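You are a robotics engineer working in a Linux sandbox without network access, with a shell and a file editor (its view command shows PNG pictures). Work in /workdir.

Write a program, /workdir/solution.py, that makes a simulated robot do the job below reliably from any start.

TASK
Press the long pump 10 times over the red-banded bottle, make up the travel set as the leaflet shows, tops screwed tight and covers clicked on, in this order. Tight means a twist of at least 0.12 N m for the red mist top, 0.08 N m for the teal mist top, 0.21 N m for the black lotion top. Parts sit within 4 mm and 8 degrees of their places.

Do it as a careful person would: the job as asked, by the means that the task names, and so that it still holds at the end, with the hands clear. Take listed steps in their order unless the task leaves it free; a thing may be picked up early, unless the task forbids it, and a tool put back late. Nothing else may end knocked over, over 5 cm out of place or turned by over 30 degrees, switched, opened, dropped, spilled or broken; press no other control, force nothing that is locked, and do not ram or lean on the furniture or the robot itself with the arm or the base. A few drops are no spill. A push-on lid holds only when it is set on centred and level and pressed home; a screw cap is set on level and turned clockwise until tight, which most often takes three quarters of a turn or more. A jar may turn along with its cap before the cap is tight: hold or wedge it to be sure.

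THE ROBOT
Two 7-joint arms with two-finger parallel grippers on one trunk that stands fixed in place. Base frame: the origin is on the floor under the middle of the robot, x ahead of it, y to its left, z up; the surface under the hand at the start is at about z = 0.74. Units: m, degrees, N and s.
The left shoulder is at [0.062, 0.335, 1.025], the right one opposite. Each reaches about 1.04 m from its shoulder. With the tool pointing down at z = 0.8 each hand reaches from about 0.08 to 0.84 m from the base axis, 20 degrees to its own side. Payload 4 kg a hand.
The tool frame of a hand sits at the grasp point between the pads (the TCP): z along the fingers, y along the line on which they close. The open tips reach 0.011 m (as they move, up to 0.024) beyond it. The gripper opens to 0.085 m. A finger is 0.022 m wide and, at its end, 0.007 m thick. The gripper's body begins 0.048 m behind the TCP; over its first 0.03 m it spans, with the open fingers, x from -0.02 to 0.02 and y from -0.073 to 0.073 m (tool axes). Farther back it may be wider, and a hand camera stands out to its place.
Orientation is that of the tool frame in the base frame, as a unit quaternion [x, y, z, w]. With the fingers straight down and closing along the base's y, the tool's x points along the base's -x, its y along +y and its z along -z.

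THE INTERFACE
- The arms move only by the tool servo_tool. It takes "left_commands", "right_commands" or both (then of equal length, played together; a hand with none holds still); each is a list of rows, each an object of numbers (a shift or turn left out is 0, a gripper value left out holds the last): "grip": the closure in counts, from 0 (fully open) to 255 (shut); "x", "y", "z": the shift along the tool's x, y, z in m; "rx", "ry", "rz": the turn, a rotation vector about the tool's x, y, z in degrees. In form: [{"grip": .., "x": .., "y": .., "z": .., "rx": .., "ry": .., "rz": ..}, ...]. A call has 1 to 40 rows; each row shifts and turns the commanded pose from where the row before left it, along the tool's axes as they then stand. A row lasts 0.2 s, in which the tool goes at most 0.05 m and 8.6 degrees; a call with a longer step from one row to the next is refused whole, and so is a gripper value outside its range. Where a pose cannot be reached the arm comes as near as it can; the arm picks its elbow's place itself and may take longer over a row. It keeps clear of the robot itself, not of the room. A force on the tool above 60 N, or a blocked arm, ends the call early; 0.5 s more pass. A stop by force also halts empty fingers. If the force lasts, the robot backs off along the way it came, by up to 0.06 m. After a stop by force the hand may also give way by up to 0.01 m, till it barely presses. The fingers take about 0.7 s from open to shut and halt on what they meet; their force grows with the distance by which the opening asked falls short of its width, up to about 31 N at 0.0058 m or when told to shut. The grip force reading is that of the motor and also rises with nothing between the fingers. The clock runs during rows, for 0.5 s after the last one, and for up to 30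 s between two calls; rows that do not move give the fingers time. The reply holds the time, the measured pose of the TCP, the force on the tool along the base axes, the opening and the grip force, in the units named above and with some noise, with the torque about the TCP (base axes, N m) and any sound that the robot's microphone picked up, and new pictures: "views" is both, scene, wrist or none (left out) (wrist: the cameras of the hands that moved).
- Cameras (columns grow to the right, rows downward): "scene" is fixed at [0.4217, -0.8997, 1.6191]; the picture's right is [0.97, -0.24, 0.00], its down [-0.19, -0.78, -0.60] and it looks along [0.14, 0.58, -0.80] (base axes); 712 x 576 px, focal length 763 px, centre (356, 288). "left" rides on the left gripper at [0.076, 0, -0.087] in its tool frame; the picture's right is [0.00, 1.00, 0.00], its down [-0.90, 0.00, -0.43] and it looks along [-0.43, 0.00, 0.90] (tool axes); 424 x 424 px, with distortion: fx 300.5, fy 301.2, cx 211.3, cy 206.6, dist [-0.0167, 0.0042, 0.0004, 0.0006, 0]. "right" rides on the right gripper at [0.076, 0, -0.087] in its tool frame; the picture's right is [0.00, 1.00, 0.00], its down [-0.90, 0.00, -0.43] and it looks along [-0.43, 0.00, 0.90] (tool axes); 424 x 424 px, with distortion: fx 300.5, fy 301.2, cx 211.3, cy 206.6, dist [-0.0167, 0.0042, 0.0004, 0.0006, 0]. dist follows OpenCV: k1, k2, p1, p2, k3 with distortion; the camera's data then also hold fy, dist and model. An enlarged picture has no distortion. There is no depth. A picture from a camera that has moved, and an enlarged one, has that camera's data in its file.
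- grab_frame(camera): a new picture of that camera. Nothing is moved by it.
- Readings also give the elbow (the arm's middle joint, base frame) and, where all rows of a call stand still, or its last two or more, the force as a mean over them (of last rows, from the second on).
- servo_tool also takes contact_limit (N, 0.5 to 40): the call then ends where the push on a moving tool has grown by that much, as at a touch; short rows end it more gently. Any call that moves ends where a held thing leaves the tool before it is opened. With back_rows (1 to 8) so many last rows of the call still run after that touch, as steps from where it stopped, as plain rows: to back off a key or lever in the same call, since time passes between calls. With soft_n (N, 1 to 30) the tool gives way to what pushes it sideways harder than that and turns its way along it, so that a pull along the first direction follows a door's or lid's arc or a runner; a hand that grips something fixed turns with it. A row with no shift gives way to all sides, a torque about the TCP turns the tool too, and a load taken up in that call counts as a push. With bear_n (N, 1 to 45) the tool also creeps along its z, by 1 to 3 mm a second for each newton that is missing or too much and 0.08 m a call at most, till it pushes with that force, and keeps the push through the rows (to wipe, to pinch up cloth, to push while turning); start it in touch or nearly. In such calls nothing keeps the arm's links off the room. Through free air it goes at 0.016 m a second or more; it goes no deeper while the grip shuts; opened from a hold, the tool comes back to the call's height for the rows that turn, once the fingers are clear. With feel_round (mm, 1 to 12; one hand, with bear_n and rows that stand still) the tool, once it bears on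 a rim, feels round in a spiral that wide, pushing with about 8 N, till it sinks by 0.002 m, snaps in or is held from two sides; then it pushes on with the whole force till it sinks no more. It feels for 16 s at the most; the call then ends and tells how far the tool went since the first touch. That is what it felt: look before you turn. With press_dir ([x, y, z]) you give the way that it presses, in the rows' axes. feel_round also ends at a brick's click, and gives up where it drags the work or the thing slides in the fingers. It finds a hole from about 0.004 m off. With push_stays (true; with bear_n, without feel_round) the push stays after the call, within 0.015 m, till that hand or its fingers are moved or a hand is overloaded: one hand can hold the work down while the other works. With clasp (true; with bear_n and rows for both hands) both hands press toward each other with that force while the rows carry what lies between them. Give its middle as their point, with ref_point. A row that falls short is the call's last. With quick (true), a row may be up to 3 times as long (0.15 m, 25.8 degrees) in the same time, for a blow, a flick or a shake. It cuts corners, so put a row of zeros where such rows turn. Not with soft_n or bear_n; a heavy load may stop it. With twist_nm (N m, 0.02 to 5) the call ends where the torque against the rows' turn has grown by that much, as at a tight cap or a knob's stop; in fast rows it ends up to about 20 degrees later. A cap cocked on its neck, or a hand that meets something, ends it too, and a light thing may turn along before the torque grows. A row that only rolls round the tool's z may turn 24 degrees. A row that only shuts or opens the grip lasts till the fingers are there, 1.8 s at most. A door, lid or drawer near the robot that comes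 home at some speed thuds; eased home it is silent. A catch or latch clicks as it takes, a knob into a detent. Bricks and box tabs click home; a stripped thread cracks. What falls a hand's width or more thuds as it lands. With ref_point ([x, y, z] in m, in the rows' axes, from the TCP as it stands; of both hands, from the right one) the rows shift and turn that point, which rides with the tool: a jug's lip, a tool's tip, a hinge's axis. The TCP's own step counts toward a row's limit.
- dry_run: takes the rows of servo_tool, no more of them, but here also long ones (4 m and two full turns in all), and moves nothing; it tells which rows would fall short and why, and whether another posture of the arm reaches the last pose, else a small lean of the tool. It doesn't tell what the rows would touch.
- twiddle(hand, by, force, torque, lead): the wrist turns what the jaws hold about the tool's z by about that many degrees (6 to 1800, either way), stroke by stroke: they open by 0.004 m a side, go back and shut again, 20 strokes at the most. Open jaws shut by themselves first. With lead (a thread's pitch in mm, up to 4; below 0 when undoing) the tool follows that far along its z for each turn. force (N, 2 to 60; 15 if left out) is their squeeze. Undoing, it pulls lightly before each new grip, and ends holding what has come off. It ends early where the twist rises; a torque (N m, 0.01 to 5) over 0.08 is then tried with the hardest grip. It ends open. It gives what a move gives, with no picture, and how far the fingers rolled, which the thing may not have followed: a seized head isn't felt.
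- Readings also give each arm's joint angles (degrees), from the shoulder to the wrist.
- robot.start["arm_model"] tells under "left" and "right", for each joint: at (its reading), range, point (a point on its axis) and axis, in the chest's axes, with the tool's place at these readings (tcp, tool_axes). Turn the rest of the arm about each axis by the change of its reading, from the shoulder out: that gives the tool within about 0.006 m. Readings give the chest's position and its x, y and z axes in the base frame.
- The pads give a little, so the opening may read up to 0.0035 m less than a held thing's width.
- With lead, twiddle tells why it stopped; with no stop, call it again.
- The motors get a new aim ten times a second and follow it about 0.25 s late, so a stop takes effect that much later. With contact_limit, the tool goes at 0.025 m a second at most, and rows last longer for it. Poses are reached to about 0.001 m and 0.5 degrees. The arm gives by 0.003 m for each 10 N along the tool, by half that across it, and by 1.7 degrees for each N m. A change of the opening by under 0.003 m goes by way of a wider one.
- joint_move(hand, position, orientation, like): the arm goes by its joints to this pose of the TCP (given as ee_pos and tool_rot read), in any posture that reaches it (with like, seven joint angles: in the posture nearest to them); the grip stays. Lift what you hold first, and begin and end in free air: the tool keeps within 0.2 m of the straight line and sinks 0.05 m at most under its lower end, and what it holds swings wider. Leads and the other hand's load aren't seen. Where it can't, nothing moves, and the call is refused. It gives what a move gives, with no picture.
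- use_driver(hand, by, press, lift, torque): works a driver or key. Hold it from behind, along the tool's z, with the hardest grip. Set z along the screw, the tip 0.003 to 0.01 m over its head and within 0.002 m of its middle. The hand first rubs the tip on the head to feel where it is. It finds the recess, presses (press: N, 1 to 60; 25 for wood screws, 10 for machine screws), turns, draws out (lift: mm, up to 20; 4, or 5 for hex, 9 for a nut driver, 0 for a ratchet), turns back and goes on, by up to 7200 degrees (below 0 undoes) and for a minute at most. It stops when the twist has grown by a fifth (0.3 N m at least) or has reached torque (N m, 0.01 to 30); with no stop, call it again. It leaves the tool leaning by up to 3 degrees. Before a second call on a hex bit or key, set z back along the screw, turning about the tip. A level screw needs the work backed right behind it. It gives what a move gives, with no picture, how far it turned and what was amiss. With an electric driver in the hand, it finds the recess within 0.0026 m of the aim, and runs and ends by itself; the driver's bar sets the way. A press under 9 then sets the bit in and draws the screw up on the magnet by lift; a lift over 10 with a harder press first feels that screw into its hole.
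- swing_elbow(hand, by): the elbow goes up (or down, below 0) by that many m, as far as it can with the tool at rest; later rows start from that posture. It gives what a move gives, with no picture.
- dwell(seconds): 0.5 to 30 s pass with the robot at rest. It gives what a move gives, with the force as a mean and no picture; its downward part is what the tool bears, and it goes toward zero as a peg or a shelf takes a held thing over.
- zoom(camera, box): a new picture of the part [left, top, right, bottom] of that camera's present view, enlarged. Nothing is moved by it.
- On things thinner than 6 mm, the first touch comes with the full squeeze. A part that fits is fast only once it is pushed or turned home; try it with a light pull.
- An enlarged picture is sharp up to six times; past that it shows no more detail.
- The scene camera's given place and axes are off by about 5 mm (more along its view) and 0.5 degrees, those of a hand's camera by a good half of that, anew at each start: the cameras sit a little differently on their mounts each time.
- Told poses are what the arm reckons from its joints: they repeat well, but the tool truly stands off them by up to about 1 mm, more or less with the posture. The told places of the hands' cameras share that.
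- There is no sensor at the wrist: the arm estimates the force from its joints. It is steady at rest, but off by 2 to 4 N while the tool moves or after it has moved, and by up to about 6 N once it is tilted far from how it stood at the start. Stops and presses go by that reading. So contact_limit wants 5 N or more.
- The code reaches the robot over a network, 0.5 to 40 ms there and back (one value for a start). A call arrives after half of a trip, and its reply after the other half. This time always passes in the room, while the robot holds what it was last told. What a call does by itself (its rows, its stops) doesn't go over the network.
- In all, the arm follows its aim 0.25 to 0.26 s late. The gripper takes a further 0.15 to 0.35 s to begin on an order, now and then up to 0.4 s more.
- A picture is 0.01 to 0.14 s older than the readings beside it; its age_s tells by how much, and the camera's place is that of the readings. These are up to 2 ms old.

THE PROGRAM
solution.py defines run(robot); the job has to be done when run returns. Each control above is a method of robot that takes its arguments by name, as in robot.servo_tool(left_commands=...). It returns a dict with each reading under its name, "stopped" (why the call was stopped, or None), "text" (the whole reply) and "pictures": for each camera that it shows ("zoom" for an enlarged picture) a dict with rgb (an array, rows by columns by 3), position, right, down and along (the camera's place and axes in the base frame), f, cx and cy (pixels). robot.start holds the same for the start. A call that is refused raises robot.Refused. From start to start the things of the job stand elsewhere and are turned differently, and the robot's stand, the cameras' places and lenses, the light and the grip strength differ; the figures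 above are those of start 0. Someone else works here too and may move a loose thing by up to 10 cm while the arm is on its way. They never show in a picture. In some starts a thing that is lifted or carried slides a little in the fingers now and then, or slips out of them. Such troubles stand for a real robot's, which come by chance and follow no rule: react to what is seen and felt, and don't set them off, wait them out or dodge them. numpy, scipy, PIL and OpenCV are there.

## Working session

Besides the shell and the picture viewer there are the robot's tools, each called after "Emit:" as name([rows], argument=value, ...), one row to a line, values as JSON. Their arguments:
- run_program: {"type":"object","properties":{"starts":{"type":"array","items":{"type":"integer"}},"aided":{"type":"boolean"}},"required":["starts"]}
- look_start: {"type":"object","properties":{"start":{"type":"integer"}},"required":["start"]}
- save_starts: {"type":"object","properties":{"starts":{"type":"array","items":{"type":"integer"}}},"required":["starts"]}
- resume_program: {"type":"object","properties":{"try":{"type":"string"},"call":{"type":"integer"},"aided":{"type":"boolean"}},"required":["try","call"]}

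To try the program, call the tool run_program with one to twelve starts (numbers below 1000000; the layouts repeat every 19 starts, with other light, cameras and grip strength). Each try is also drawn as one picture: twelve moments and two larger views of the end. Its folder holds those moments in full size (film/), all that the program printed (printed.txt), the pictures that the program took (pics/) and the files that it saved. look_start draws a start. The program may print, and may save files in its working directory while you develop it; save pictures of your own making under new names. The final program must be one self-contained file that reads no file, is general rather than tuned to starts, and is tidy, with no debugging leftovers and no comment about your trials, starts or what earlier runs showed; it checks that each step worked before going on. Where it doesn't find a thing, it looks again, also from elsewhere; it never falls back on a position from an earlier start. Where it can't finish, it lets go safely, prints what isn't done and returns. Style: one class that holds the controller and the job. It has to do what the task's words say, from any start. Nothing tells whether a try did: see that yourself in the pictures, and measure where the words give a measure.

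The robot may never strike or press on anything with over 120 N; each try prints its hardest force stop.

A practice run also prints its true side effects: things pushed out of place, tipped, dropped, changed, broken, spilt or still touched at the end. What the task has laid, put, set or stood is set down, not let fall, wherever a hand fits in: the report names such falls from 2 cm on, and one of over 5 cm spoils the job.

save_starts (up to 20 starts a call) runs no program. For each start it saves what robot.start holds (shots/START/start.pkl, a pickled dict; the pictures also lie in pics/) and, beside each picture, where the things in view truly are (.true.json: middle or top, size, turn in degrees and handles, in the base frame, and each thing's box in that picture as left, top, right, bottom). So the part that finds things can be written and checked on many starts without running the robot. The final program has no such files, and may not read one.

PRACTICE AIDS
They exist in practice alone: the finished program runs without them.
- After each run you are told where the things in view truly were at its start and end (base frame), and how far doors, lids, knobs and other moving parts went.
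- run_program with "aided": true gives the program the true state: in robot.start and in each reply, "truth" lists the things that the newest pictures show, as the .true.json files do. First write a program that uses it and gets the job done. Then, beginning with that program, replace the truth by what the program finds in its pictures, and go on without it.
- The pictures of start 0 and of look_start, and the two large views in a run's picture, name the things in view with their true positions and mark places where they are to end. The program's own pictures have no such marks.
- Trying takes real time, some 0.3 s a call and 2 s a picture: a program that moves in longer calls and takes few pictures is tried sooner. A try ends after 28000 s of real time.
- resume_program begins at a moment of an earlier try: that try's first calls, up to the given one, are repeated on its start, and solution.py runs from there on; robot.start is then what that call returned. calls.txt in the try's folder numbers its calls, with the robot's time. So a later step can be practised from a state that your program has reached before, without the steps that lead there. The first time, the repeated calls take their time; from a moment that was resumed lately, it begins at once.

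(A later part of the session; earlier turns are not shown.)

```bash
cd /workdir && sed -n 330,620p src/d_job.py
```

```text
        return np.stack(np.broadcast_arrays(place[..., 0], place[..., 1], self.table + 0.057, way + 180.0, -80), -1)

    def work_spot(self):
        """Where both hands best get at the caddy: its place and yaw, and the left hand's heading."""
        caddy = self.things['caddy']
        loose = [name for name in THINGS if kind_of(name) in ('bottle', 'cover', 'jar')]
        gone = ['caddy'] + [name for name in loose if kind_of(name) == 'bottle']
        best = (np.inf, None)
        for way, side in itertools.product(range(-92, -43, 8), (-90, 90)):
            yaw = way + side
            places = grid((0.47, -0.26), (0.18, 0.28), 0.02).reshape(-1, 2)
            skin = places[:, None] + np.unique(skin_of('caddy', yaw)[:, :2], axis=0)
            points = np.dstack([skin, np.full(skin.shape[:2], self.table + 0.028)])
            room = self.distances(points.reshape(-1, 3), ['caddy', 'left'], 'right').reshape(len(places), -1).min(1)
            room = np.minimum(room, skin[..., 0].min(1) - self.table_edge - 0.01)
            askew = np.abs(wrap(azimuth(places - SHOULDER['left'][:2]) - way))
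            costs = 0.03 / np.maximum(room, 1e-4) + (askew / 30) ** 2 + np.linalg.norm(places - caddy['place'], axis=1)
            for name in loose:
                offset = self.things[name]['place'] - places
                apart = np.hypot(np.maximum(np.abs(offset @ heading(yaw)) - 0.075, 0), offset @ heading(way))
                near = 0.06 if kind_of(name) == 'bottle' else 0.068
                costs += np.where(apart < near, np.inf, np.maximum(1 - (apart - near) / 0.045, 0) ** 2)
            usable = np.isfinite(costs) & (room > 0.01) & (askew < 30)
            places, costs = places[usable], costs[usable]
            if not len(places):
                continue
            for tint in ('red', 'black'):
                holes = places + HOLES[tint] * heading(yaw)
                hold = self.holding(holes, way)
                for poses in (hold, shifted(hold, back=0.06), 0.6 * shifted(hold, back=0.06) + 0.4 * READY['left']):
                    costs += self.hazard(poses, hand_balls(0.042), gone + ['right'], 'left')
                for turn in STROKE:
                    costs += self.hazard(gripping('top', holes, self.table + 0.12, way + turn, 0),
                                         hand_balls(0.035), gone + ['left'])
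            costs += np.min([self.hazard(gripping('jar', places + HOLES['jar'] * heading(yaw), self.table,
                                                  (yaw + turn) % 360, pitch), hand_balls(0.058), gone + ['left'])
                             for turn, pitch in ((0, -35), (180, 35))], 0)
            if costs.min() < best[0]:
                best = costs.min(), (places[costs.argmin()], yaw, way)
        if not best[1]:
            raise RuntimeError('there is no free spot for the caddy')
        return best[1]

    def place_caddy(self):
        """Stand the caddy where the left hand can hold the bottles in it."""
        place, yaw, self.way = self.work_spot()
        goal = {'place': place, 'base': self.table, 'yaw': yaw, 'lift': 0.015}
        self.fetch('caddy', goal, yaw + 180 * np.arange(-1, 4))
        self.set_down(goal, wrap(yaw - self.held['turn']) + 360 * np.arange(2))
        self.glide([shifted(self.pose(), up=0.08)])
        self.confirm('caddy', [self.look()])

    def stow(self, name):
        """Stand a bottle or the jar in its hole."""
        slot = name.split()[0]
        goal = dict(self.seat(name), lift=0.075)
        self.fetch(name, goal)
        self.sight(slot, goal)
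        self.insert(goal, self.table + CADDY_TOP)
        self.placed.append(name)
        self.release()

    def hold_bottle(self, place):
        """Take hold of a bottle in the caddy with the left hand, square to the caddy."""
        self.way += wrap(2 * (self.things['caddy']['yaw'] + 90 - self.way)) / 2
        pose = self.holding(place, self.way)
        self.travel(shifted(pose, back=0.05), 'left', gap=LEFT_GAP)
        self.settle(shifted(pose, back=0.03), 'left')
        self.clasping = True
        if self.move([pose], 'left', step=0.005, contact_limit=7):
            raise RuntimeError('the left hand met something on its way to the bottle')
        self.settle(pose, 'left')
        self.clasp_bottle()

    def clasp_bottle(self):
        self.fingers(0, 'left')
        if not 0.026 < self.gap('left') < 0.034:
            raise RuntimeError('the left hand missed the bottle')

    def free_bottle(self):
        self.fingers(LEFT_GAP, 'left')
        self.clasping = False
        self.glide([shifted(self.pose('left'), back=0.055)], 'left', step=0.015)

    def see_lotion_spout(self):
        """Look straight down on the lotion top and note where its spout points."""
        top = self.things['black top']
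        poses = np.array([[*top['place'], top['base'] + 0.19, yaw, -10] for yaw in YAWS])
        poses[:, :3] -= attitude(poses).apply(CAMERA)
        costs = self.hazard(poses, hand_balls(self.gap())) + np.abs(YAWS - self.pose()[3]) / 200
        for skip in (0, 4):
            self.travel(best_first(poses, costs)[skip:])
            yaw, fit = self.find_lotion_spout(self.look())
            if fit > SURE['lotion spout' if 'black top' in self.placed else 'racked spout']:
                top['yaw'] = yaw
                return
        raise RuntimeError('the spout of the lotion top does not show')

    def regrip(self, name):
        """Take a top that is on its bottle from straight above, with room to turn it clockwise."""
        top, yaw = self.things[name], self.way + STROKE[0]
        if name == 'black top':
            yaw += 10 - (yaw - top['yaw']) % 180
        pose = gripping(name, top['place'], top['base'], yaw, 0)
        self.travel(shifted(pose, up=0.045), gap=open_gap(name))
        self.take(name, pose)

    def turn(self, degrees, lead=0.0, **options):
        """Turn the held top clockwise about its bottle's axis; gives how far it went."""
        name, yaw = self.held['name'], self.pose()[3]
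        axis = self.hole(name.split()[0])
        turns = np.linspace(0, degrees, int(abs(degrees) / 7.5) + 2)[1:]
        self.move(list(self.carrying(axis, self.things[name]['base'] - lead * turns / 360, yaw - turns)), **options)
        return yaw - self.pose()[3]

    def wind(self, degrees):
        """Screw the held top down, stroke by stroke, unless it binds."""
        name, last = self.held['name'], self.way + STROKE[-1]
        while degrees > 2 and not self.now['stopped']:
            if self.pose()[3] < last + 3:
                self.release(back=0.045)
                self.regrip(name)
            degrees -= self.turn(min(degrees, self.pose()[3] - last), THREAD_PITCH, twist_nm=0.5)

    def set_on(self, tint):
        """Set a top on its bottle, which the left hand holds."""
        name, bottle = tint + ' top', self.things[tint + ' bottle']
        goal = {'place': bottle['place'], 'base': bottle['base'] + TOP_SET, 'lift': TUBE_LONG + 0.022}
        yaws = np.array([self.way + STROKE[0]], float)
        self.fetch(name, goal, yaws)
        self.sight(tint, goal, yaws)
        self.hold_bottle(goal['place'])
        self.sight(tint, goal, yaws)
        self.insert(goal, bottle['base'] + BOTTLE_TALL, twist=38)
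        place, rotation = self.frame()
        self.held['foot'] = rotation.inv().apply(np.r_[goal['place'], goal['base']] - place)
        self.placed.append(name)
        self.nudge([0, 0, -0.0015])

    def is_tight(self, tint):
        """Turn a top a little while pulling it up against the left hand.

        On its thread it stays down.  Once it is tight one of the grips slips, at a twist well
        over that asked for, and the pull then makes the hands creep apart.
        """
        def apart():
            return self.frame()[0][2] - self.frame('left')[0][2]

        name = tint + ' top'
        if name == 'black top':
            self.see_lotion_spout()
        self.regrip(name)
        slack = apart()
        firm = not self.nudge([0, 0, TRIAL_PULL], rows=3) and apart() - slack < 0.002
        taut = apart()
        if firm:
            self.turn(TRIAL_TURN)
        creep = apart() - taut
        firm = firm and not self.now['stopped'] and creep < 0.0035
        if firm:
            self.nudge([0, 0, -TRIAL_PULL], rows=3)
        elif self.gap() > GRIPS['top'][0] - 0.002:
            self.reseat(name)
        self.release(back=0.045)
        return firm and creep > 0.0008

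    def reseat(self, name):
        """Let down a top that has come up, with or without its bottle, and screw it on a little."""
        self.fingers(LEFT_GAP, 'left')
        self.lower(**self.seat(name))
        self.clasp_bottle()
        self.turn(TRIAL_TURN, THREAD_PITCH)

    def screw_on(self, tint):
        """Set a top on its bottle and screw it tight."""
        if tint + ' top' in self.placed:
            self.search('caddy')
            self.hold_bottle(self.hole(tint))
        else:
            self.set_on(tint)
            self.wind(THREAD_TURN - 15)
            self.release(back=0.045)
        if not any(self.is_tight(tint) for _ in range(12)):
            raise RuntimeError(f'the {tint} top does not get tight')
        self.free_bottle()

    def aim_spout(self):
        """Turn the lotion top, with its bottle, until its spout points at the jar's hole."""
        name = 'black top'
        self.search('caddy')
        for _ in range(6):
            self.see_lotion_spout()
            astray = wrap(self.things[name]['yaw'] - self.things['caddy']['yaw'])
            if abs(astray) < 2.5:
                return
            self.regrip(name)
            yaw = self.pose()[3] - self.way
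            self.turn(yaw - np.clip(yaw - astray, STROKE[-1] - 10, STROKE[0] + 20))
            self.release(back=0.045)
        raise RuntimeError('the spout of the lotion top does not stay in line')

    def cover(self, tint):
        """Press a cover on to its top until it snaps home."""
        name = tint + ' cover'
        goal = dict(self.seat(name), lift=0.075)
        self.fetch(name, goal)
        self.sight(tint, goal)
        self.line_up(goal, goal['base'] + 0.032)
        self.heard = ''
        left = self.lower(goal['place'], goal['base'])
        if 'snap' not in self.heard and 0.003 < left < 0.014:
            self.feel_in(goal['place'], 38)
            left = self.lower(self.things[name]['place'], goal['base'], 10)
        if 'snap' in self.heard or left < 0.014:
            self.nudge([0, 0, -0.004])
            if 'snap' not in self.heard:
                self.nudge([0, 0, -0.007], rows=3)
        if 'snap' not in self.heard and self.things[name]['base'] > goal['base'] + 0.002:
            raise RuntimeError(f'the {name} did not snap on')
        self.placed.append(name)
        self.release()

    def check_set(self):
        """See that the last thing to go into each hole's stack is there."""
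        views = self.search('caddy')
        for name in ('red cover', 'teal cover', 'black top', 'jar'):
            seat = self.seat(name)
            place, fit = self.candidates(views, self.shapes[name], seat['base'], seat['place'], 0.004)[0]
            if fit < SURE['mark'] or np.linalg.norm(place - seat['place']) > 0.004:
                raise RuntimeError(f'the {name} does not show in its place')

    def summon_left(self):
        """Bring the left hand in, with the right one out of its way."""
        self.travel([(0.5, -0.45, height, self.pose()[3], 0) for height in (1.0, 1.08)] + [READY['right']])
        self.get_ready('left')

    def dismiss_left(self):
        """Take the left hand well away from the work."""
        self.travel([shifted(READY['left'], (0, far), far / 3) for far in (0.18, 0.1, 0)], 'left')

    def recover(self, let_go):
        """After a mishap, get both hands free of the work; let_go also has the load put down."""
        if self.held and self.held['name'] in self.placed:
            self.release()
        self.come_clear()
        if self.clasping:
            self.free_bottle()
        if self.held and let_go:
            self.put_aside()

    def withdraw(self):
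        """Put down what is still held and take both hands clear."""
        self.recover(True)
        if self.frame('left')[0][1] < READY['left'][1]:
            self.dismiss_left()
        self.travel([shifted(self.pose(), up=up) for up in (0.1, 0.05, 0)])

    def steps(self):
        return ([('looking over the table', self.survey), ('filling the red bottle', self.fill),
                 ('placing the caddy', self.place_caddy)]
                + [(f'the {tint} bottle', partial(self.stow, tint + ' bottle')) for tint in COLOURS]
                + [('bringing the left hand in', self.summon_left)]
                + [(f'the {tint} top', partial(self.screw_on, tint)) for tint in COLOURS]
                + [('taking the left hand away', self.dismiss_left), ('turning the lotion spout', self.aim_spout)]
                + [(f'the {tint} cover', partial(self.cover, tint)) for tint in COLOURS[:2]]
                + [('the jar', partial(self.stow, 'jar')), ('checking the set', self.check_set)])

    def persist(self, title, step):
        """Do a step, trying again after a mishap; tells whether it got done."""
        for attempt in range(6):
            try:
                if attempt:
                    self.recover(attempt % 2 == 0)
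                step()
                return True
            except Exception as trouble:
                print(f'{title}: {trouble}')
        return False

    def work(self):
        steps = self.steps()
        while steps and self.persist(*steps[0]):
            del steps[0]
        self.persist('taking the hands clear', self.withdraw)
        print('Not done: ' + ', '.join(title for title, _ in steps) if steps else 'The travel set is made up.')


def run(robot):
    TravelSet(robot).work()
```

```bash
cd /workdir && cat dev/drop2.py dev/harness.py off/v.py ed.py rs.sh; ls runs | tail -20
```

```text
class Dev2(Dev):
    def find_lying(s,name,views,centre,half):
        p,f=super().find_lying(name,views,centre,half); T=s.robot.T.get(NAMES[name],{})
        c=p[:3]+(-0.026 if 'top' in name else 0.014)*pointing(p[3],p[4])
        log('    lying',len(views),'fit %.2f'%f,p,'err',((c-T.get('centre',0))*1000).round(1),'slope',90-T.get('tilt',0),'age',s.robot.n-s.robot.seen[T['name']]); return p,f
    def line_up(s,goal,height):
        super().line_up(goal,height); s.look(); n=s.held['name']; log('    lined up',s.err(n),'pitch',s.held['pitch'],'foot',s.held['foot'])
    def tell_ends(s,name):
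        t=s.things[name]; mid=t['place']+0.014*heading(t['yaw']); title=s.title
        for turn in (0,180):
            for pitch in (0,20):
                s.title='end %s %d %d'%(name,turn,pitch)
                poses=np.array([shifted(gripping(name,mid,s.table,(t['yaw']+turn)%360,pitch),back=b) for b in (0.02,0.04,0.06)])
                try: s.travel(poses,gap=0.085); s.look()
                except RuntimeError as e: log('no view',e)
        s.title=title
        if abs(wrap(s.robot.T[name]['yaw']+90-t['yaw']))>90: t['place']=t['place']+0.028*heading(t['yaw']); t['yaw']+=180
def begin(robot):
    n,state=pickle.loads(zlib.decompress(base64.b64decode(RESUME))) if RESUME else (0,{})
    job=Dev2(Proxy(robot,n)); job.__dict__.update(state); job.robot.job=job; return job
DROPS=['red cover','black top','teal cover','red top']
def run(robot):
    job=begin(robot); job.title='survey'; job.survey(); rng=np.random.default_rng(int(abs(robot.start['right_ee_pos'][0])*1e4)); T=job.robot.T
    for name in DROPS:
        try:
            job.title='drop '+name; kind=kind_of(name); log('==',job.title)
            home=dict(job.things[name],lift=0.03,aside=True)
            job.persist('first fetch',lambda:job.fetch(name,home))
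            job.things['x jar']=dict(job.things[name],base=job.table); job.things['x jar']['place']=np.array([0.5,-0.4])+rng.uniform(-.1,.1,2)
            goal=job.open_ground('x jar'); del job.things['x jar']
            h=rng.uniform(0.10,0.17) if kind=='top' else rng.uniform(0.06,0.16)
            d=heading(rng.uniform(0,360))*0.025
            if kind=='cover':
                P=np.array([[*(goal['place']-d),job.table+0.06,y,min(job.held['pitch'],10)-60] for y in rng.permutation(YAWS) for s in (-1,)])
                job.travel(P[np.isfinite(job.hazard(P,hand_balls(0.04)))])
            else: job.travel(job.carrying(goal['place']-d,job.table+h,job.goal_yaws(dict(goal,base=job.table+h),YAWS)))
            rows=job.rows('right',[shifted(job.pose(),2*d,0.01)],0.0125,8); rows[0]['grip']=job.counts(open_gap(name))
            job.servo('right',rows); job.servo('right',[{}]*8)
            try: job.fingers(0)
            except RuntimeError as e: log(e)
            job.title='recover '+name; log('==',job.title)
            ok=job.persist(job.title,lambda:job.fetch(name,home))
            log('RECOVERED',name,ok,job.err(name))
            if job.held:
                job.title='back '+name; job.persist(job.title,job.put_aside); job.look(); log('BACK',job.err(name))
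        except Exception: log(traceback.format_exc()); job.held=None; job.come_clear()
        job.save()
    print('done')
# ======================= development harness =======================
import builtins, pickle, time, traceback, base64, zlib
np.set_printoptions(precision=4, suppress=True, linewidth=220)
NAMES={'red bottle':'red-banded bottle','teal bottle':'teal-banded bottle','black bottle':'black-banded bottle','jar':'balm jar','red cover':'red cover','teal cover':'teal cover','red top':'red mist top','teal top':'teal mist top','black top':'black lotion top','caddy':'bamboo caddy','pump':'round sanitiser bottle','rack':'drying stand','leaflet':'travel set leaflet'}
_log=open('log.txt','w')
def log(*a): builtins.print(*a,file=_log,flush=True)
def print(*a):
    builtins.print(*a); log('!!!',*a)
def extra(r): return [l for l in r['text'].split('\n') if l and not l.startswith(('left_','right_','chest','clock','right joints','left joints'))]
class Proxy:
    def __init__(s,robot,n=0):
        s.r=robot; s.start=robot.start; s.Refused=robot.Refused; s.n=n; s.T={}; s.seen={}; s.job=None; s.rel=None; s.take(robot.start)
    def take(s,r):
        for t in r.get('truth') or []:
            old=s.T.get(t['name']); s.T[t['name']]=t; s.seen[t['name']]=s.n
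            j=s.job; held=j.held['name'] if j and j.held else None
            if held and NAMES[held]==t['name'] and 'right_ee_pos' in r:
                rel=Rotation.from_quat(r['right_tool_rot']).inv().apply(np.subtract(t['centre'],r['right_ee_pos']))
                if s.rel is None or s.rel[0] is not j.held: s.rel=(j.held,rel,t.get('tilt',0))
                elif np.linalg.norm(rel-s.rel[1])>0.003 or abs(t.get('tilt',0)-s.rel[2])>2:
                    log('      ~ IN HAND',t['name'],((rel-s.rel[1])*1000).round(1),t['centre'],'yaw',t.get('yaw'),'tilt',t.get('tilt')); s.rel=(j.held,rel,t.get('tilt',0))
                continue
            if old and t['name'] in NAMES.values() and (np.linalg.norm(np.subtract(old['centre'],t['centre']))>0.004 or abs(old.get('tilt',0)-t.get('tilt',0))>3):
                log('      ~',t['name'],old['centre'],'->',t['centre'],'yaw',t.get('yaw'),'tilt',t.get('tilt'))
    def __getattr__(s,name):
        def call(**kw):
            s.n+=1
            try: r=getattr(s.r,name)(**kw)
            except s.Refused as e:
                log('  #%d %s REFUSED %s'%(s.n,name,str(e)[:200])); raise
            if name=='dry_run':
                if 'short' in r['text']: log('  #%d dry'%s.n,r['text'][:230].replace('\n',' '))
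                return r
            h=kw.get('hand') or ('left' if 'left_commands' in kw else 'right')
            if h+'_ee_pos' in r:
                rows=kw.get(h+'_commands') or []
                R=Rotation.from_quat(r[h+'_tool_rot']); yaw=azimuth(R.apply([0,1,0]))-90; f=R.apply([0,0,1])
                opt=' '.join('%s=%s'%(k[:5],v) for k,v in kw.items() if k in('contact_limit','twist_nm','bear_n','feel_round','views'))
                log('  #%d %.1f %s%d %s'%(s.n,r['clock'],h[0] if name=='servo_tool' else name,len(rows),opt),np.array(r[h+'_ee_pos']),'y%.1f p%.1f'%(yaw%360,np.degrees(np.arctan2(f[:2]@heading(yaw),-f[2]))),'F',r[h+'_contact_force'],'Tz',r[h+'_ft_torque'][2],'g',r[h+'_finger_gap'],'j',np.round(r[h+'_joint angles']).astype(int).tolist(),(r['stopped'] or '')[:90],' '.join(e[:160] for e in extra(r) if not e.startswith('stopped')) if r['stopped'] or 'heard' in r['text'] or 'feel_round' in kw else '')
            s.take(r); return r
        return call
def foot_of(t):
    c=np.array(t['centre']); return c
STATE=('mount','table','things','held','placed','way','clutter','table_edge','presses')
class Dev(TravelSet):
    def __init__(s,robot):
        super().__init__(robot); s.views=[]; s.depth=0; s.title=''
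    def state(s): return {k:getattr(s,k) for k in s.__dict__ if k not in('robot','now','shapes','views','depth','title')}
    def look(s):
        v=super().look()
        s.views.append(dict(n=s.robot.n,title=s.title,pic=s.now['pictures']['right'],gap=s.gap(),pose=s.pose(),frame=s.frame(),held=pickle.loads(pickle.dumps(s.held)),things=pickle.loads(pickle.dumps(s.things)),truth={k:t for k,t in s.robot.T.items() if s.robot.seen[k]==s.robot.n},mount=s.mount,table=s.table,placed=list(s.placed)))
        return v
    def err(s,name,place=None):
        t=s.robot.T.get(NAMES.get(name))
        if not t or name not in s.things: return ''
        p=s.things[name]['place'] if place is None else place
        return '%s err %s tilt %s z %s/%.4f yaw %s/%.0f (age %d)'%(name,((p-t['centre'][:2])*1000).round(1),t.get('tilt'),t.get('foot_top_z'),s.things[name]['base'],t.get('yaw'),wrap(s.things[name]['yaw']),s.robot.n-s.robot.seen[t['name']])
    def spot(s,name,views,centre,half):
        s.fits=[]; ok=super().spot(name,views,centre,half); log('    spot',ok,'fit %.2f'%max(s.fits or [0]),s.err(name) or name); return ok
    def sharpen(s,*a):
        r=super().sharpen(*a); s.fits=getattr(s,'fits',[])+[r[1]]; return r
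    def inspect_load(s,view):
        n=s.held['name']; f0=s.held['foot']; s.fits=[0]; super().inspect_load(view); log('    load',s.err(n),'slid %.1f'%(1000*np.linalg.norm(s.held['foot']-f0)),'seen',(s.held['seen']*1000).round(1))
    def sight(s,slot,goal,*a):
        p=goal['place'].copy(); super().sight(slot,goal,*a); log('    sight shift',((goal['place']-p)*1000).round(1),'fit %.2f'%max(s.fits[1:]),goal['place'])
    def release(s,*a,**k):
        n=s.held['name']; super().release(*a,**k); log('    released',s.err(n))
    def find_spout(s,views,place):
        r=super().find_spout(views,place); t=s.robot.T.get('long pump')
        log('    spout',r,azimuth(np.subtract(t['centre'],t['handles'][0])) if t else ''); return r
    def find_lotion_spout(s,view):
        r=super().find_lotion_spout(view); T=s.robot.T; log('    lotion',wrap(r[0]),'%.2f'%r[1],'true',T.get(NAMES['black top'],{}).get('yaw'),'caddy',T.get(NAMES['caddy'],{}).get('yaw'),wrap(s.things['caddy']['yaw'])); return r
    def lower(s,place,base,*a):
        r=super().lower(place,base,*a); log('    lower left %.4f'%r,s.err(s.held['name'])); return r
    def feel_in(s,*a):
        n=s.robot.n; super().feel_in(*a); log('    felt in',s.robot.n-n-1)
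    def tops(s,tint):
        T=s.robot.T; a,b=T.get(NAMES[tint+' top'],{}),T.get(NAMES[tint+' bottle'],{})
        return 'rel %.0f top %s bot %s dz %.1f tilt %s'%(wrap(a.get('yaw',0)-b.get('yaw',0)),a.get('yaw'),b.get('yaw'),1000*(a['centre'][2]-b['centre'][2]),b.get('tilt')) if a and b else ''
    def turn(s,degrees,*a,**k):
        ap=lambda:s.frame()[0][2]-s.frame('left')[0][2]
        tint=s.held['name'].split()[0]; a0=ap(); t0=s.tops(tint); F=s.now['right_contact_force'][2]; r=super().turn(degrees,*a,**k)
        log('    turned %.0f creep %.2f Fz %.1f->%.1f |'%(r,1000*(ap()-a0),F,s.now['right_contact_force'][2]),t0 if abs(degrees-30)<1e-6 else '','=>',s.tops(tint)); return r
    def nudge(s,shift,*a,**k):
        ap=lambda:s.frame()[0][2]-s.frame('left')[0][2]
        a0=ap(); r=super().nudge(shift,*a,**k)
        if shift[2]==TRIAL_PULL: log('    pulled %.2f'%(1000*(ap()-a0)),'grip',s.now['right_gripper_force'],s.now['left_gripper_force'])
        return r
    def candidates(s,views,shape,base,centre,half):
        r=super().candidates(views,shape,base,centre,half)
        if s.title=='checking the set' and half==0.004: log('    check',((r[0][0]-centre)*1000).round(1),'fit %.2f'%r[0][1])
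        return r
    def work_spot(s):
        r=super().work_spot(); log('    work spot',r); return r
    def save(s):
        pickle.dump(s.views,open('views.pkl','wb'))
    def steps(s):
        def wrapped(i,title,step):
            def go():
                s.title=title; t0=time.process_time()
                log('== %d %s  call %d clock %.1f'%(i,title,s.robot.n,s.now['clock']))
                if not hasattr(s,'mark%d'%i):
                    setattr(s,'mark%d'%i,1); pickle.dump((s.robot.n,{k:v for k,v in s.state().items() if not k.startswith('mark')}),open('state%02d.pkl'%i,'wb'))
                try: step()
                except RuntimeError: raise
                except Exception: log(traceback.format_exc()); raise
                finally: log('   cpu %.1f'%(time.process_time()-t0)); s.save()
            return go
        return [(t,wrapped(i,t,f)) for i,(t,f) in enumerate(super().steps())][FIRST:LAST]
FIRST,LAST,RESUME=0,99,None
def begin(robot):
    n,state=pickle.loads(zlib.decompress(base64.b64decode(RESUME))) if RESUME else (0,{})
    job=Dev(Proxy(robot,n)); job.__dict__.update(state); job.robot.job=job; return job
def run(robot):
    job=begin(robot)
    try: job.work()
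    except Exception: log(traceback.format_exc()); raise
    finally: job.save()
from h import *
from PIL import Image, ImageDraw
def views(d): return pickle.load(open(f'/workdir/runs/{d}/views.pkl','rb'))
def dev(w):
    t=new(); t.mount,t.table,t.things,t.held,t.placed=w['mount'],w['table'],pickle.loads(pickle.dumps(w['things'])),pickle.loads(pickle.dumps(w['held'])),w['placed']
    return t,t.develop(w['pic'],w['gap'])
def und(w):
    p=w['pic']; K=np.array([[p['f'],0,p['cx']],[0,p['fy'],p['cy']],[0,0,1]]); return cv2.undistort(p['rgb'],K,np.array(p['dist']))
def sheet(ims,cols,out='/workdir/v/a.png',labels=None):
    h=max(i.shape[0] for i in ims); w=max(i.shape[1] for i in ims); W=Image.new('RGB',(w*min(cols,len(ims)),h*-(-len(ims)//cols)))
    for k,i in enumerate(ims):
        W.paste(Image.fromarray(i),(w*(k%cols),h*(k//cols)))
        if labels: ImageDraw.Draw(W).text((w*(k%cols)+3,h*(k//cols)+3),str(labels[k]),fill=(255,255,0))
    W.save(out)
def crop(w,v,P,half,size=240):
    u=project(v,np.array(P,float)); M=np.array([[size/2/half,0,size/2-u[0]*size/2/half],[0,size/2/half,size/2-u[1]*size/2/half]])
    return cv2.warpAffine(und(w),M,(size,size),flags=cv2.INTER_CUBIC),M
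def sub(f,a,b,n=1):
    p='/workdir/src/'+f+'.py' if '/' not in f else f
    s=open(p).read(); assert s.count(a)>=1,('missing',a); assert n!=1 or s.count(a)==1,('many',a,s.count(a)); open(p,'w').write(s.replace(a,b))
def between(f,a,b,new):
    p='/workdir/src/'+f+'.py' if '/' not in f else f
    s=open(p).read(); i=s.index(a); j=s.index(b,i+1) if b else len(s); open(p,'w').write(s[:i]+new+s[j:])
#!/bin/bash
# rs.sh rundir step last [extra]: build a dev solution that resumes at a saved step; prints the call number
python3 - "$@" <<'P'
import sys,pickle,zlib,base64,subprocess
d,i,last=sys.argv[1],int(sys.argv[2]),int(sys.argv[3])
raw=open(f'runs/{d}/state{i:02d}.pkl','rb').read()
open('dev/resume.py','w').write(f"\nFIRST,LAST,RESUME={i},{last},{base64.b64encode(zlib.compress(raw))!r}\n")
subprocess.run(['./build.sh','solution.py','dev/harness.py','dev/resume.py']+sys.argv[4:])
print('call',pickle.loads(raw)[0])
P
027_start54
027_start55
027_start56
028_start1
028_start10
028_start14
028_start3
028_start6
029_start1
029_start10
029_start14
029_start16
029_start3
029_start6
030_start1
030_start12
030_start14
030_start16
030_start6
030_start9
```

```bash
cd /workdir && grep -E "==|!!!|RECOVERED|BACK|lying" runs/030_start9/log.txt | cut -c1-200 | head -70; grep -n "no clear way" runs/030_start9/log.txt | head -3
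```

```text
== drop red cover
== recover red cover
    lying 3 fit 0.36 [  0.4668  -0.2803   0.7491 150.2828   0.    ] err [0.7 1.7 0.1] slope 0 age 0
!!! recover red cover: the right hand has no clear way
    lying 3 fit 0.38 [  0.4671  -0.2803   0.7491 150.3549   0.    ] err [0.9 1.6 0.1] slope 0 age 0
!!! recover red cover: the right hand has no clear way
    lying 3 fit 0.38 [  0.4669  -0.2801   0.7491 150.347    0.    ] err [0.7 1.8 0.1] slope 0 age 0
!!! recover red cover: the right hand has no clear way
    lying 3 fit 0.38 [  0.4668  -0.2801   0.7491 150.3465   0.    ] err [0.6 1.8 0.1] slope 0 age 0
!!! recover red cover: the right hand has no clear way
    lying 3 fit 0.39 [  0.4427  -0.2666   0.7491 330.4222   0.    ] err [0.9 1.5 0.1] slope 0 age 0
!!! recover red cover: the right hand has no clear way
    lying 3 fit 0.37 [  0.4673  -0.2806   0.7491 151.1823   0.    ] err [1.  1.1 0.1] slope 0 age 0
!!! recover red cover: the right hand has no clear way
RECOVERED red cover False red cover err [ 57.8 -22.8] tilt 90 z [0.737, 0.761]/0.7399 yaw 62.0/-170 (age 10)
== drop black top
== recover black top
    lying 3 fit 0.60 [  0.4317  -0.3877   0.7548 194.2663  11.8926] err [ 0.3  0.6 -1.6] slope 10 age 0
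    lying 3 fit 0.59 [  0.4317  -0.3875   0.7546 193.9094  10.2541] err [ 0.5  0.7 -1. ] slope 10 age 0
!!! recover black top: the right hand has no clear way
!!! recover black top: the right hand has no clear way
!!! recover black top: the right hand has no clear way
!!! recover black top: the right hand has no clear way
!!! recover black top: the right hand has no clear way
!!! recover black top: the right hand has no clear way
RECOVERED black top False black top err [0.8 0.2] tilt 0 z [0.747, 0.838]/0.8199 yaw -54.0/-54 (age 222)
== drop teal cover
== recover teal cover
!!! recover teal cover: the right hand has no clear way
!!! recover teal cover: the right hand has no clear way
!!! recover teal cover: the right hand has no clear way
!!! recover teal cover: the right hand has no clear way
!!! recover teal cover: the right hand has no clear way
!!! recover teal cover: the right hand has no clear way
RECOVERED teal cover False teal cover err [-11.7  -3.9] tilt 90 z [0.737, 0.761]/0.7399 yaw 44.0/150 (age 0)
== drop red top
!!! first fetch: the right hand has no clear way
!!! first fetch: the right hand has no clear way
!!! first fetch: the right hand has no clear way
!!! first fetch: the right hand has no clear way
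!!! first fetch: the right hand has no clear way
!!! first fetch: the right hand has no clear way
!!! done
87:!!! recover red cover: the right hand has no clear way
122:!!! recover red cover: the right hand has no clear way
157:!!! recover red cover: the right hand has no clear way
```

```bash
cd /workdir && for s in 1 6 12 14 16; do echo "--- $s"; grep -E "!!!|RECOVERED|BACK" runs/030_start$s/log.txt | grep -v "slipped out" | cut -c1-170 | uniq -c | head -30; done
```

```text
--- 1
      6 !!! recover red cover: the red cover does not show from nearby
      1 RECOVERED red cover False red cover err [186.2 410.1] tilt 180 z [0.74, 0.768]/0.7492 yaw 78.0/-10 (age 0)
      2 !!! first fetch: the black top has been moved
      1 RECOVERED black top True black top err [ 0.6 -0.5] tilt 0 z [0.832, 0.924]/0.9051 yaw 36.0/37 (age 0)
      1 BACK black top err [1.7 0.8] tilt 0 z [0.747, 0.838]/0.8200 yaw 69.0/70 (age 0)
      6 !!! recover teal cover: the teal cover is not to be found
      1 RECOVERED teal cover False teal cover err [-26.3 -43.3] tilt 180 z [0.74, 0.768]/0.7400 yaw -161.0/100 (age 0)
      1 RECOVERED red top True red top err [-0.4 -0.5] tilt 1 z [0.832, 0.926]/0.9058 yaw 171.0/-10 (age 0)
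      1 BACK red top err [-0.7  0.6] tilt 0 z [0.747, 0.84]/0.8200 yaw 171.0/-10 (age 0)
      1 !!! done
--- 6
      3 !!! recover red cover: the red cover does not show from nearby
      1 !!! recover red cover: the red cover is not to be found
      2 !!! recover red cover: the red cover does not show from nearby
      1 RECOVERED red cover False red cover err [238.5 502.6] tilt 179 z [0.74, 0.769]/0.7504 yaw -68.0/-19 (age 299)
      3 !!! recover black top: the black top is not to be found
      1 !!! recover black top: the black top does not show from nearby
      2 !!! recover black top: the black top is not to be found
      1 RECOVERED black top False black top err [-223.6  -55. ] tilt 0 z [0.747, 0.838]/0.7470 yaw 168.0/-179 (age 584)
      6 !!! recover teal cover: the right hand has no clear way
      1 RECOVERED teal cover False teal cover err [-30.  -89.3] tilt 0 z [0.74, 0.768]/0.7412 yaw -12.0/-90 (age 602)
      6 !!! first fetch: the right hand has no clear way
      1 !!! done
--- 12
      6 !!! recover red cover: the right hand has no clear way
      1 RECOVERED red cover False red cover err [72.8 64. ] tilt 90 z [0.737, 0.761]/0.7405 yaw -66.0/-60 (age 0)
     18 !!! first fetch: the right hand has no clear way
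      1 !!! done
--- 14
      6 !!! recover red cover: the red cover does not show from nearby
      1 RECOVERED red cover False red cover err [ 6.3 13.7] tilt 90 z [0.736, 0.762]/0.7501 yaw 148.0/-121 (age 0)
      6 !!! first fetch: the black top has been moved
      6 !!! recover teal cover: the teal cover is not to be found
      1 RECOVERED teal cover False teal cover err [ 0.3 -0.1] tilt 180 z [0.74, 0.769]/0.7408 yaw 179.0/-50 (age 254)
      1 RECOVERED red top True red top err [-3.2  1.9] tilt 0 z [0.747, 0.84]/0.9052 yaw 180.0/9 (age 331)
      1 BACK red top err [-0.7  2.2] tilt 0 z [0.747, 0.84]/0.8208 yaw 180.0/10 (age 342)
      1 !!! done
--- 16
      6 !!! recover red cover: the right hand has no clear way
      1 RECOVERED red cover False red cover err [94.1 19.5] tilt 90 z [0.736, 0.762]/0.7399 yaw -82.0/-60 (age 0)
     18 !!! first fetch: the right hand has no clear way
      1 !!! done
```

```bash
cd /workdir && sed -n 40,125p runs/030_start9/log.txt | cut -c1-210
```

```text
  #29 71.8 r1  [ 0.561  -0.2116  0.8345] y310.1 p-0.2 F [1.8, 0.9, -0.5] Tz 0.12 g 0.0377 j [0, 43, -23, 88, 19, 53, 102]  
  #30 75.0 r13 conta=7 [ 0.5608 -0.2114  0.7749] y310.1 p-0.0 F [1.4, 0.7, 0.1] Tz -0.23 g 0.0377 j [1, 48, -20, 92, 21, 44, 100]  
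  #31 75.7 r1  [ 0.5608 -0.2112  0.7748] y309.6 p0.3 F [0.8, 0.4, -0.2] Tz -0.09 g 0.0377 j [2, 48, -19, 91, 21, 44, 100]  
  #32 77.0 r1  [ 0.5608 -0.2112  0.7748] y309.6 p0.3 F [0.7, 0.9, -1.0] Tz -0.07 g 0.0183 j [2, 48, -19, 91, 21, 44, 100]  
  #33 77.7 r1 views=wrist [ 0.5608 -0.2112  0.7748] y309.6 p0.3 F [1.1, 1.2, -1.3] Tz -0.04 g 0.0183 j [2, 48, -19, 91, 21, 44, 100]  
  #34 78.7 r2  [ 0.561  -0.212   0.7944] y309.9 p-0.2 F [0.9, -0.4, -1.8] Tz -0.03 g 0.0183 j [1, 46, -20, 90, 20, 47, 101]  
  #36 87.4 r37  [ 0.5115 -0.3224  0.7979] y140.3 p-60.3 F [-1.3, -0.2, -0.3] Tz 0.04 g 0.0183 j [14, 61, -29, 132, -71, -87, -1]  
      ~ IN HAND red cover [-0.8  0.1  0. ] [0.525, -0.333, 0.788] yaw -144.0 tilt 60
  #37 89.0 r5  [ 0.4885 -0.2783  0.8093] y140.4 p-60.0 F [-0.5, -1.4, -1.3] Tz -0.07 g 0.0377 j [21, 60, -33, 130, -80, -89, 0]  
      ~ IN HAND red cover [-66.9  20.4 -15.1] [0.453, -0.275, 0.749] yaw 62.0 tilt 90
  #38 91.1 r8  [ 0.4886 -0.2785  0.8093] y140.4 p-60.0 F [-0.7, -1.1, -0.5] Tz -0.04 g 0.0377 j [21, 60, -33, 130, -80, -89, 0]  
  #39 92.4 r1  [ 0.4886 -0.2785  0.8093] y140.4 p-60.0 F [-0.8, -0.9, -0.1] Tz -0.05 g 0.0 j [21, 60, -33, 130, -80, -89, 0]  
the red cover slipped out of the fingers
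== recover red cover
  #41 96.4 r16  [ 0.463  -0.3459  0.9465] y44.6 p20.0 F [1.4, 0.4, -1.7] Tz -0.1 g 0.0853 j [-67, 31, -73, 114, -157, -42, 30]  
  #42 97.1 r1 views=wrist [ 0.4632 -0.3457  0.9464] y44.7 p20.0 F [0.2, 0.5, -1.2] Tz -0.14 g 0.0853 j [-67, 31, -72, 114, -157, -42, 30]  
  #44 99.2 r7  [ 0.5147 -0.337   0.9556] y94.8 p10.1 F [0.7, 0.5, -0.3] Tz -0.06 g 0.0853 j [-47, 47, -75, 90, -143, -74, 65]  
  #45 99.9 r1 views=wrist [ 0.5144 -0.3372  0.9557] y94.5 p9.9 F [0.2, -0.9, 1.0] Tz -0.13 g 0.0853 j [-47, 47, -75, 90, -143, -74, 64]  
  #47 102.6 r10  [ 0.4898 -0.2911  0.959 ] y164.6 p-10.0 F [0.5, -0.3, -0.6] Tz -0.09 g 0.0853 j [-42, 46, -88, 104, -123, -76, 105]  
  #48 103.3 r1 views=wrist [ 0.4898 -0.291   0.9587] y164.5 p-10.0 F [1.1, -1.0, -1.1] Tz -0.06 g 0.0853 j [-42, 46, -88, 104, -123, -76, 105]  
    lying 3 fit 0.36 [  0.4668  -0.2803   0.7491 150.2828   0.    ] err [0.7 1.7 0.1] slope 0 age 0
    spot False fit 0.14 red cover err [ 57.8 -22.8] tilt 90 z [0.737, 0.761]/0.7399 yaw 62.0/-170 (age 0)
  #50 110.1 r24  [ 0.3613 -0.6007  1.0608] y340.1 p9.8 F [0.7, 2.6, -1.4] Tz -0.22 g 0.0853 j [-94, 15, -61, 96, -169, -68, 11]  
  #51 110.8 r1 views=wrist [ 0.3613 -0.6012  1.0605] y340.4 p9.8 F [1.4, 0.0, -0.2] Tz -0.26 g 0.0853 j [-94, 15, -61, 96, -169, -68, 12]  
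  #53 113.6 r7  [ 0.5602 -0.5201  1.0398] y359.9 p25.2 F [0.6, 0.9, -0.7] Tz -0.1 g 0.0853 j [-71, 32, -70, 92, -147, -53, -4]  
  #54 114.3 r1 views=wrist [ 0.5602 -0.5201  1.0399] y359.9 p25.2 F [0.7, 1.0, -1.1] Tz -0.1 g 0.0853 j [-71, 32, -70, 92, -147, -53, -4]  
  #56 116.5 r4  [ 0.54   -0.4004  1.0304] y10.2 p29.8 F [-0.4, 0.9, -0.6] Tz -0.2 g 0.0853 j [-73, 27, -79, 107, -148, -40, -7]  
  #57 117.2 r1 views=wrist [ 0.5399 -0.4004  1.0303] y10.2 p29.8 F [-0.2, 0.7, -1.2] Tz -0.21 g 0.0853 j [-73, 27, -79, 107, -148, -40, -7]  
  #59 119.5 r8  [ 0.4809 -0.2601  1.0605] y70.0 p20.0 F [2.7, -1.0, -1.1] Tz 0.01 g 0.0853 j [-56, 41, -94, 93, -149, -73, 32]  
  #60 120.2 r1 views=wrist [ 0.4807 -0.2605  1.0602] y69.8 p20.2 F [1.5, -0.1, -0.2] Tz 0.08 g 0.0853 j [-56, 42, -94, 93, -149, -73, 32]  
  #62 121.7 r4  [ 0.5598 -0.3595  1.0499] y70.2 p25.0 F [0.8, 0.0, -0.1] Tz -0.15 g 0.0853 j [-56, 53, -90, 78, -145, -80, 46]  
  #63 122.4 r1 views=wrist [ 0.5599 -0.3599  1.0499] y70.0 p24.8 F [1.0, -0.5, -1.5] Tz -0.08 g 0.0853 j [-56, 53, -90, 78, -144, -80, 46]  
  #65 123.6 r3  [ 0.5    -0.4398  1.0504] y90.1 p25.1 F [1.9, 1.5, -0.1] Tz 0.06 g 0.0853 j [-64, 58, -96, 74, -144, -96, 71]  
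  #66 124.3 r1 views=wrist [ 0.4999 -0.4395  1.0497] y90.0 p25.0 F [2.4, 1.5, -1.2] Tz 0.01 g 0.0853 j [-64, 58, -96, 74, -144, -96, 70]  
  #68 128.0 r14  [ 0.5401 -0.4994  1.0805] y175.2 p15.3 F [1.7, 0.1, 0.4] Tz -0.09 g 0.0853 j [-34, 49, -57, 41, -141, -118, 174]  
  #69 128.7 r1 views=wrist [ 0.54   -0.4996  1.0806] y175.1 p15.1 F [0.4, -0.3, 0.3] Tz -0.09 g 0.0853 j [-34, 49, -57, 41, -141, -118, 174]  
  #71 130.2 r4  [ 0.5599 -0.3609  1.0792] y189.8 p15.0 F [2.1, -1.0, 0.1] Tz -0.17 g 0.0853 j [-20, 48, -60, 45, -141, -117, 171]  
  #72 130.9 r1 views=wrist [ 0.561  -0.3605  1.0794] y189.9 p14.8 F [0.5, -1.7, 1.2] Tz -0.28 g 0.0853 j [-20, 48, -60, 44, -141, -117, 171]  
  #73 dry right hand would fall short: row 3 (row 3: joint 6, 7 at its end (1 is at the shoulder); short by 0.035 m and 10.0 degrees; another posture of the arm reaches the last pose)
  #74 dry right hand would fall short: row 3, 4 (row 3: joint 6, 7 at its end (1 is at the shoulder); short by 0.08 m and 21.0 degrees; another posture of the arm reaches the last pose)
  #75 dry right hand would fall short: row 2, 3, 4 (row 2: joint 6, 7 at its end (1 is at the shoulder); short by 0.018 m and 5.0 degrees; another posture of the arm reaches the last pose)
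  #76 dry right hand would fall short: row 4 (row 4: joint 6, 7 at its end (1 is at the shoulder); short by 0.031 m and 0.0 degrees; another posture of the arm reaches the last pose)
  #77 dry right hand would fall short: row 3 (row 3: joint 6, 7 at its end (1 is at the shoulder); short by 0.089 m and 22.0 degrees; another posture of the arm reaches the last pose)
  #78 dry right hand would fall short: row 2, 3, 4 (row 2: joint 6, 7 at its end (1 is at the shoulder); short by 0.036 m and 9.0 degrees; another posture of the arm reaches the last pose)
  #79 dry right hand would fall short: row 4 (row 4: joint 6, 7 at its end (1 is at the shoulder); short by 0.049 m and 14.0 degrees; another posture of the arm reaches the last pose)
  #80 dry right hand would fall short: row 4 (row 4: joint 6, 7 at its end (1 is at the shoulder); short by 0.071 m and 0.0 degrees; another posture of the arm reaches the last pose)
  #81 dry right hand would fall short: row 2, 3, 4 (row 2: joint 6, 7 at its end (1 is at the shoulder); short by 0.084 m and 21.0 degrees; another posture of the arm reaches the last pose)
!!! recover red cover: the right hand has no clear way
  #83 135.8 r19  [ 0.4617 -0.347   0.9468] y44.8 p19.9 F [1.1, 0.1, 0.2] Tz 0.03 g 0.0853 j [-67, 32, -74, 114, -156, -43, 29]  
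  #84 136.5 r1 views=wrist [ 0.4619 -0.3465  0.9472] y44.7 p19.9 F [1.8, 0.3, -0.8] Tz -0.02 g 0.0853 j [-67, 32, -74, 114, -156, -43, 29]  
  #86 138.7 r7  [ 0.515  -0.3366  0.9555] y94.7 p10.1 F [0.4, 0.6, 0.0] Tz -0.02 g 0.0853 j [-47, 48, -76, 90, -142, -75, 64]  
  #87 139.4 r1 views=wrist [ 0.515  -0.3366  0.9555] y94.5 p10.1 F [0.4, 0.1, -1.6] Tz -0.09 g 0.0853 j [-47, 48, -76, 90, -142, -75, 64]  
  #89 142.1 r10  [ 0.4894 -0.292   0.9593] y164.9 p-10.4 F [0.3, -2.2, -1.0] Tz 0.11 g 0.0853 j [-42, 46, -89, 105, -122, -76, 105]  
  #90 142.8 r1 views=wrist [ 0.4898 -0.2915  0.959 ] y165.0 p-10.3 F [2.1, -0.7, -0.2] Tz -0.01 g 0.0853 j [-42, 46, -89, 105, -122, -76, 105]  
    lying 3 fit 0.38 [  0.4671  -0.2803   0.7491 150.3549   0.    ] err [0.9 1.6 0.1] slope 0 age 0
    spot False fit 0.13 red cover err [ 57.8 -22.8] tilt 90 z [0.737, 0.761]/0.7399 yaw 62.0/-170 (age 0)
  #92 150.4 r24  [ 0.3595 -0.5995  1.0582] y339.9 p9.9 F [0.3, -1.3, -0.9] Tz -0.13 g 0.0853 j [-98, 17, -68, 96, -166, -68, 8]  
  #93 151.8 r1 views=wrist [ 0.3598 -0.5995  1.0595] y339.9 p9.9 F [0.5, -1.4, -1.2] Tz -0.19 g 0.0853 j [-98, 17, -68, 96, -166, -68, 8]  
  #95 153.9 r7  [ 0.5603 -0.5192  1.0395] y359.8 p24.6 F [-0.3, -1.1, -1.4] Tz -0.16 g 0.0853 j [-71, 32, -69, 92, -148, -53, -3]  
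  #96 154.6 r1 views=wrist [ 0.5598 -0.5196  1.0394] y359.8 p24.8 F [-0.9, -0.1, -1.1] Tz -0.3 g 0.0853 j [-71, 32, -69, 92, -148, -53, -3]  
  #98 156.2 r4  [ 0.5395 -0.4002  1.0305] y10.0 p30.0 F [-0.3, -1.9, -0.5] Tz 0.03 g 0.0853 j [-73, 26, -78, 107, -150, -39, -6]  
  #99 156.9 r1 views=wrist [ 0.5397 -0.4003  1.0295] y10.2 p30.0 F [0.1, -2.6, 0.3] Tz 0.24 g 0.0853 j [-73, 26, -78, 107, -150, -39, -6]  
  #101 159.1 r8  [ 0.4797 -0.2599  1.0605] y70.2 p20.1 F [2.4, -1.7, -1.2] Tz 0.13 g 0.0853 j [-56, 41, -94, 93, -150, -73, 33]  
  #102 159.9 r1 views=wrist [ 0.4797 -0.26    1.0606] y70.1 p20.2 F [2.5, -1.0, -1.2] Tz 0.22 g 0.0853 j [-56, 41, -94, 93, -150, -73, 33]  
  #104 161.6 r4  [ 0.5596 -0.3605  1.0495] y69.8 p25.0 F [0.1, 1.8, 0.0] Tz -0.06 g 0.0853 j [-57, 52, -90, 78, -145, -80, 47]  
  #105 162.3 r1 views=wrist [ 0.5595 -0.3601  1.0499] y69.9 p25.1 F [-1.3, -0.6, -1.1] Tz -0.19 g 0.0853 j [-57, 52, -90, 78, -145, -80, 47]  
  #107 163.5 r3  [ 0.5004 -0.4397  1.0507] y90.0 p24.8 F [1.4, 1.3, -0.4] Tz 0.04 g 0.0853 j [-64, 58, -96, 74, -144, -96, 71]  
  #108 164.2 r1 views=wrist [ 0.5006 -0.44    1.0503] y90.1 p24.7 F [1.5, 2.1, -0.3] Tz -0.02 g 0.0853 j [-63, 58, -96, 73, -144, -96, 71]  
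  #110 167.9 r14  [ 0.5401 -0.4994  1.0804] y174.9 p15.3 F [0.0, 0.8, -0.1] Tz -0.14 g 0.0853 j [-34, 49, -55, 41, -142, -118, 175]  
  #111 168.6 r1 views=wrist [ 0.54   -0.4997  1.0805] y174.9 p15.1 F [0.9, -0.2, -0.8] Tz -0.15 g 0.0853 j [-34, 49, -56, 41, -142, -118, 174]  
  #113 170.1 r4  [ 0.5596 -0.3598  1.0796] y190.1 p15.2 F [0.3, 0.6, -0.6] Tz -0.14 g 0.0853 j [-20, 48, -59, 44, -141, -117, 172]  
  #114 170.8 r1 views=wrist [ 0.5596 -0.3601  1.0799] y189.9 p15.1 F [0.5, 0.3, -1.7] Tz -0.12 g 0.0853 j [-20, 48, -59, 44, -142, -117, 172]  
  #115 dry right hand would fall short: row 3 (row 3: joint 6, 7 at its end (1 is at the shoulder); short by 0.035 m and 10.0 degrees; another posture of the arm reaches the last pose)
  #116 dry right hand would fall short: row 3, 4 (row 3: joint 6, 7 at its end (1 is at the shoulder); short by 0.08 m and 21.0 degrees; another posture of the arm reaches the last pose)
  #117 dry right hand would fall short: row 4 (row 4: joint 6, 7 at its end (1 is at the shoulder); short by 0.023 m and 6.0 degrees; another posture of the arm reaches the last pose)
  #118 dry right hand would fall short: row 2, 3, 4 (row 2: joint 6, 7 at its end (1 is at the shoulder); short by 0.018 m and 5.0 degrees; another posture of the arm reaches the last pose)
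  #119 dry right hand would fall short: row 4 (row 4: joint 6, 7 at its end (1 is at the shoulder); short by 0.031 m and 0.0 degrees; another posture of the arm reaches the last pose)
  #120 dry right hand would fall short: row 3 (row 3: joint 6, 7 at its end (1 is at the shoulder); short by 0.089 m and 22.0 degrees; another posture of the arm reaches the last pose)
  #121 dry right hand would fall short: row 2, 3, 4 (row 2: joint 6, 7 at its end (1 is at the shoulder); short by 0.036 m and 9.0 degrees; another posture of the arm reaches the last pose)
  #122 dry right hand would fall short: row 4 (row 4: joint 6, 7 at its end (1 is at the shoulder); short by 0.049 m and 14.0 degrees; another posture of the arm reaches the last pose)
  #123 dry right hand would fall short: row 4 (row 4: joint 6, 7 at its end (1 is at the shoulder); short by 0.071 m and 0.0 degrees; another posture of the arm reaches the last pose)
  #124 dry right hand would fall short: row 2, 3, 4 (row 2: joint 6, 7 at its end (1 is at the shoulder); short by 0.084 m and 21.0 degrees; another posture of the arm reaches the last pose)
!!! recover red cover: the right hand has no clear way
  #126 175.7 r19  [ 0.4632 -0.348   0.9463] y44.8 p19.9 F [1.1, 1.0, -0.4] Tz -0.07 g 0.0853 j [-67, 32, -74, 114, -155, -43, 28]  
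  #127 176.5 r1 views=wrist [ 0.4636 -0.3471  0.9462] y45.0 p19.9 F [1.8, 0.1, -0.7] Tz -0.04 g 0.0853 j [-67, 32, -74, 114, -155, -43, 28]  
  #129 178.5 r7  [ 0.5143 -0.3372  0.9555] y94.8 p10.5 F [-0.5, -1.5, -1.6] Tz -0.13 g 0.0853 j [-48, 48, -76, 90, -142, -75, 64]  
```

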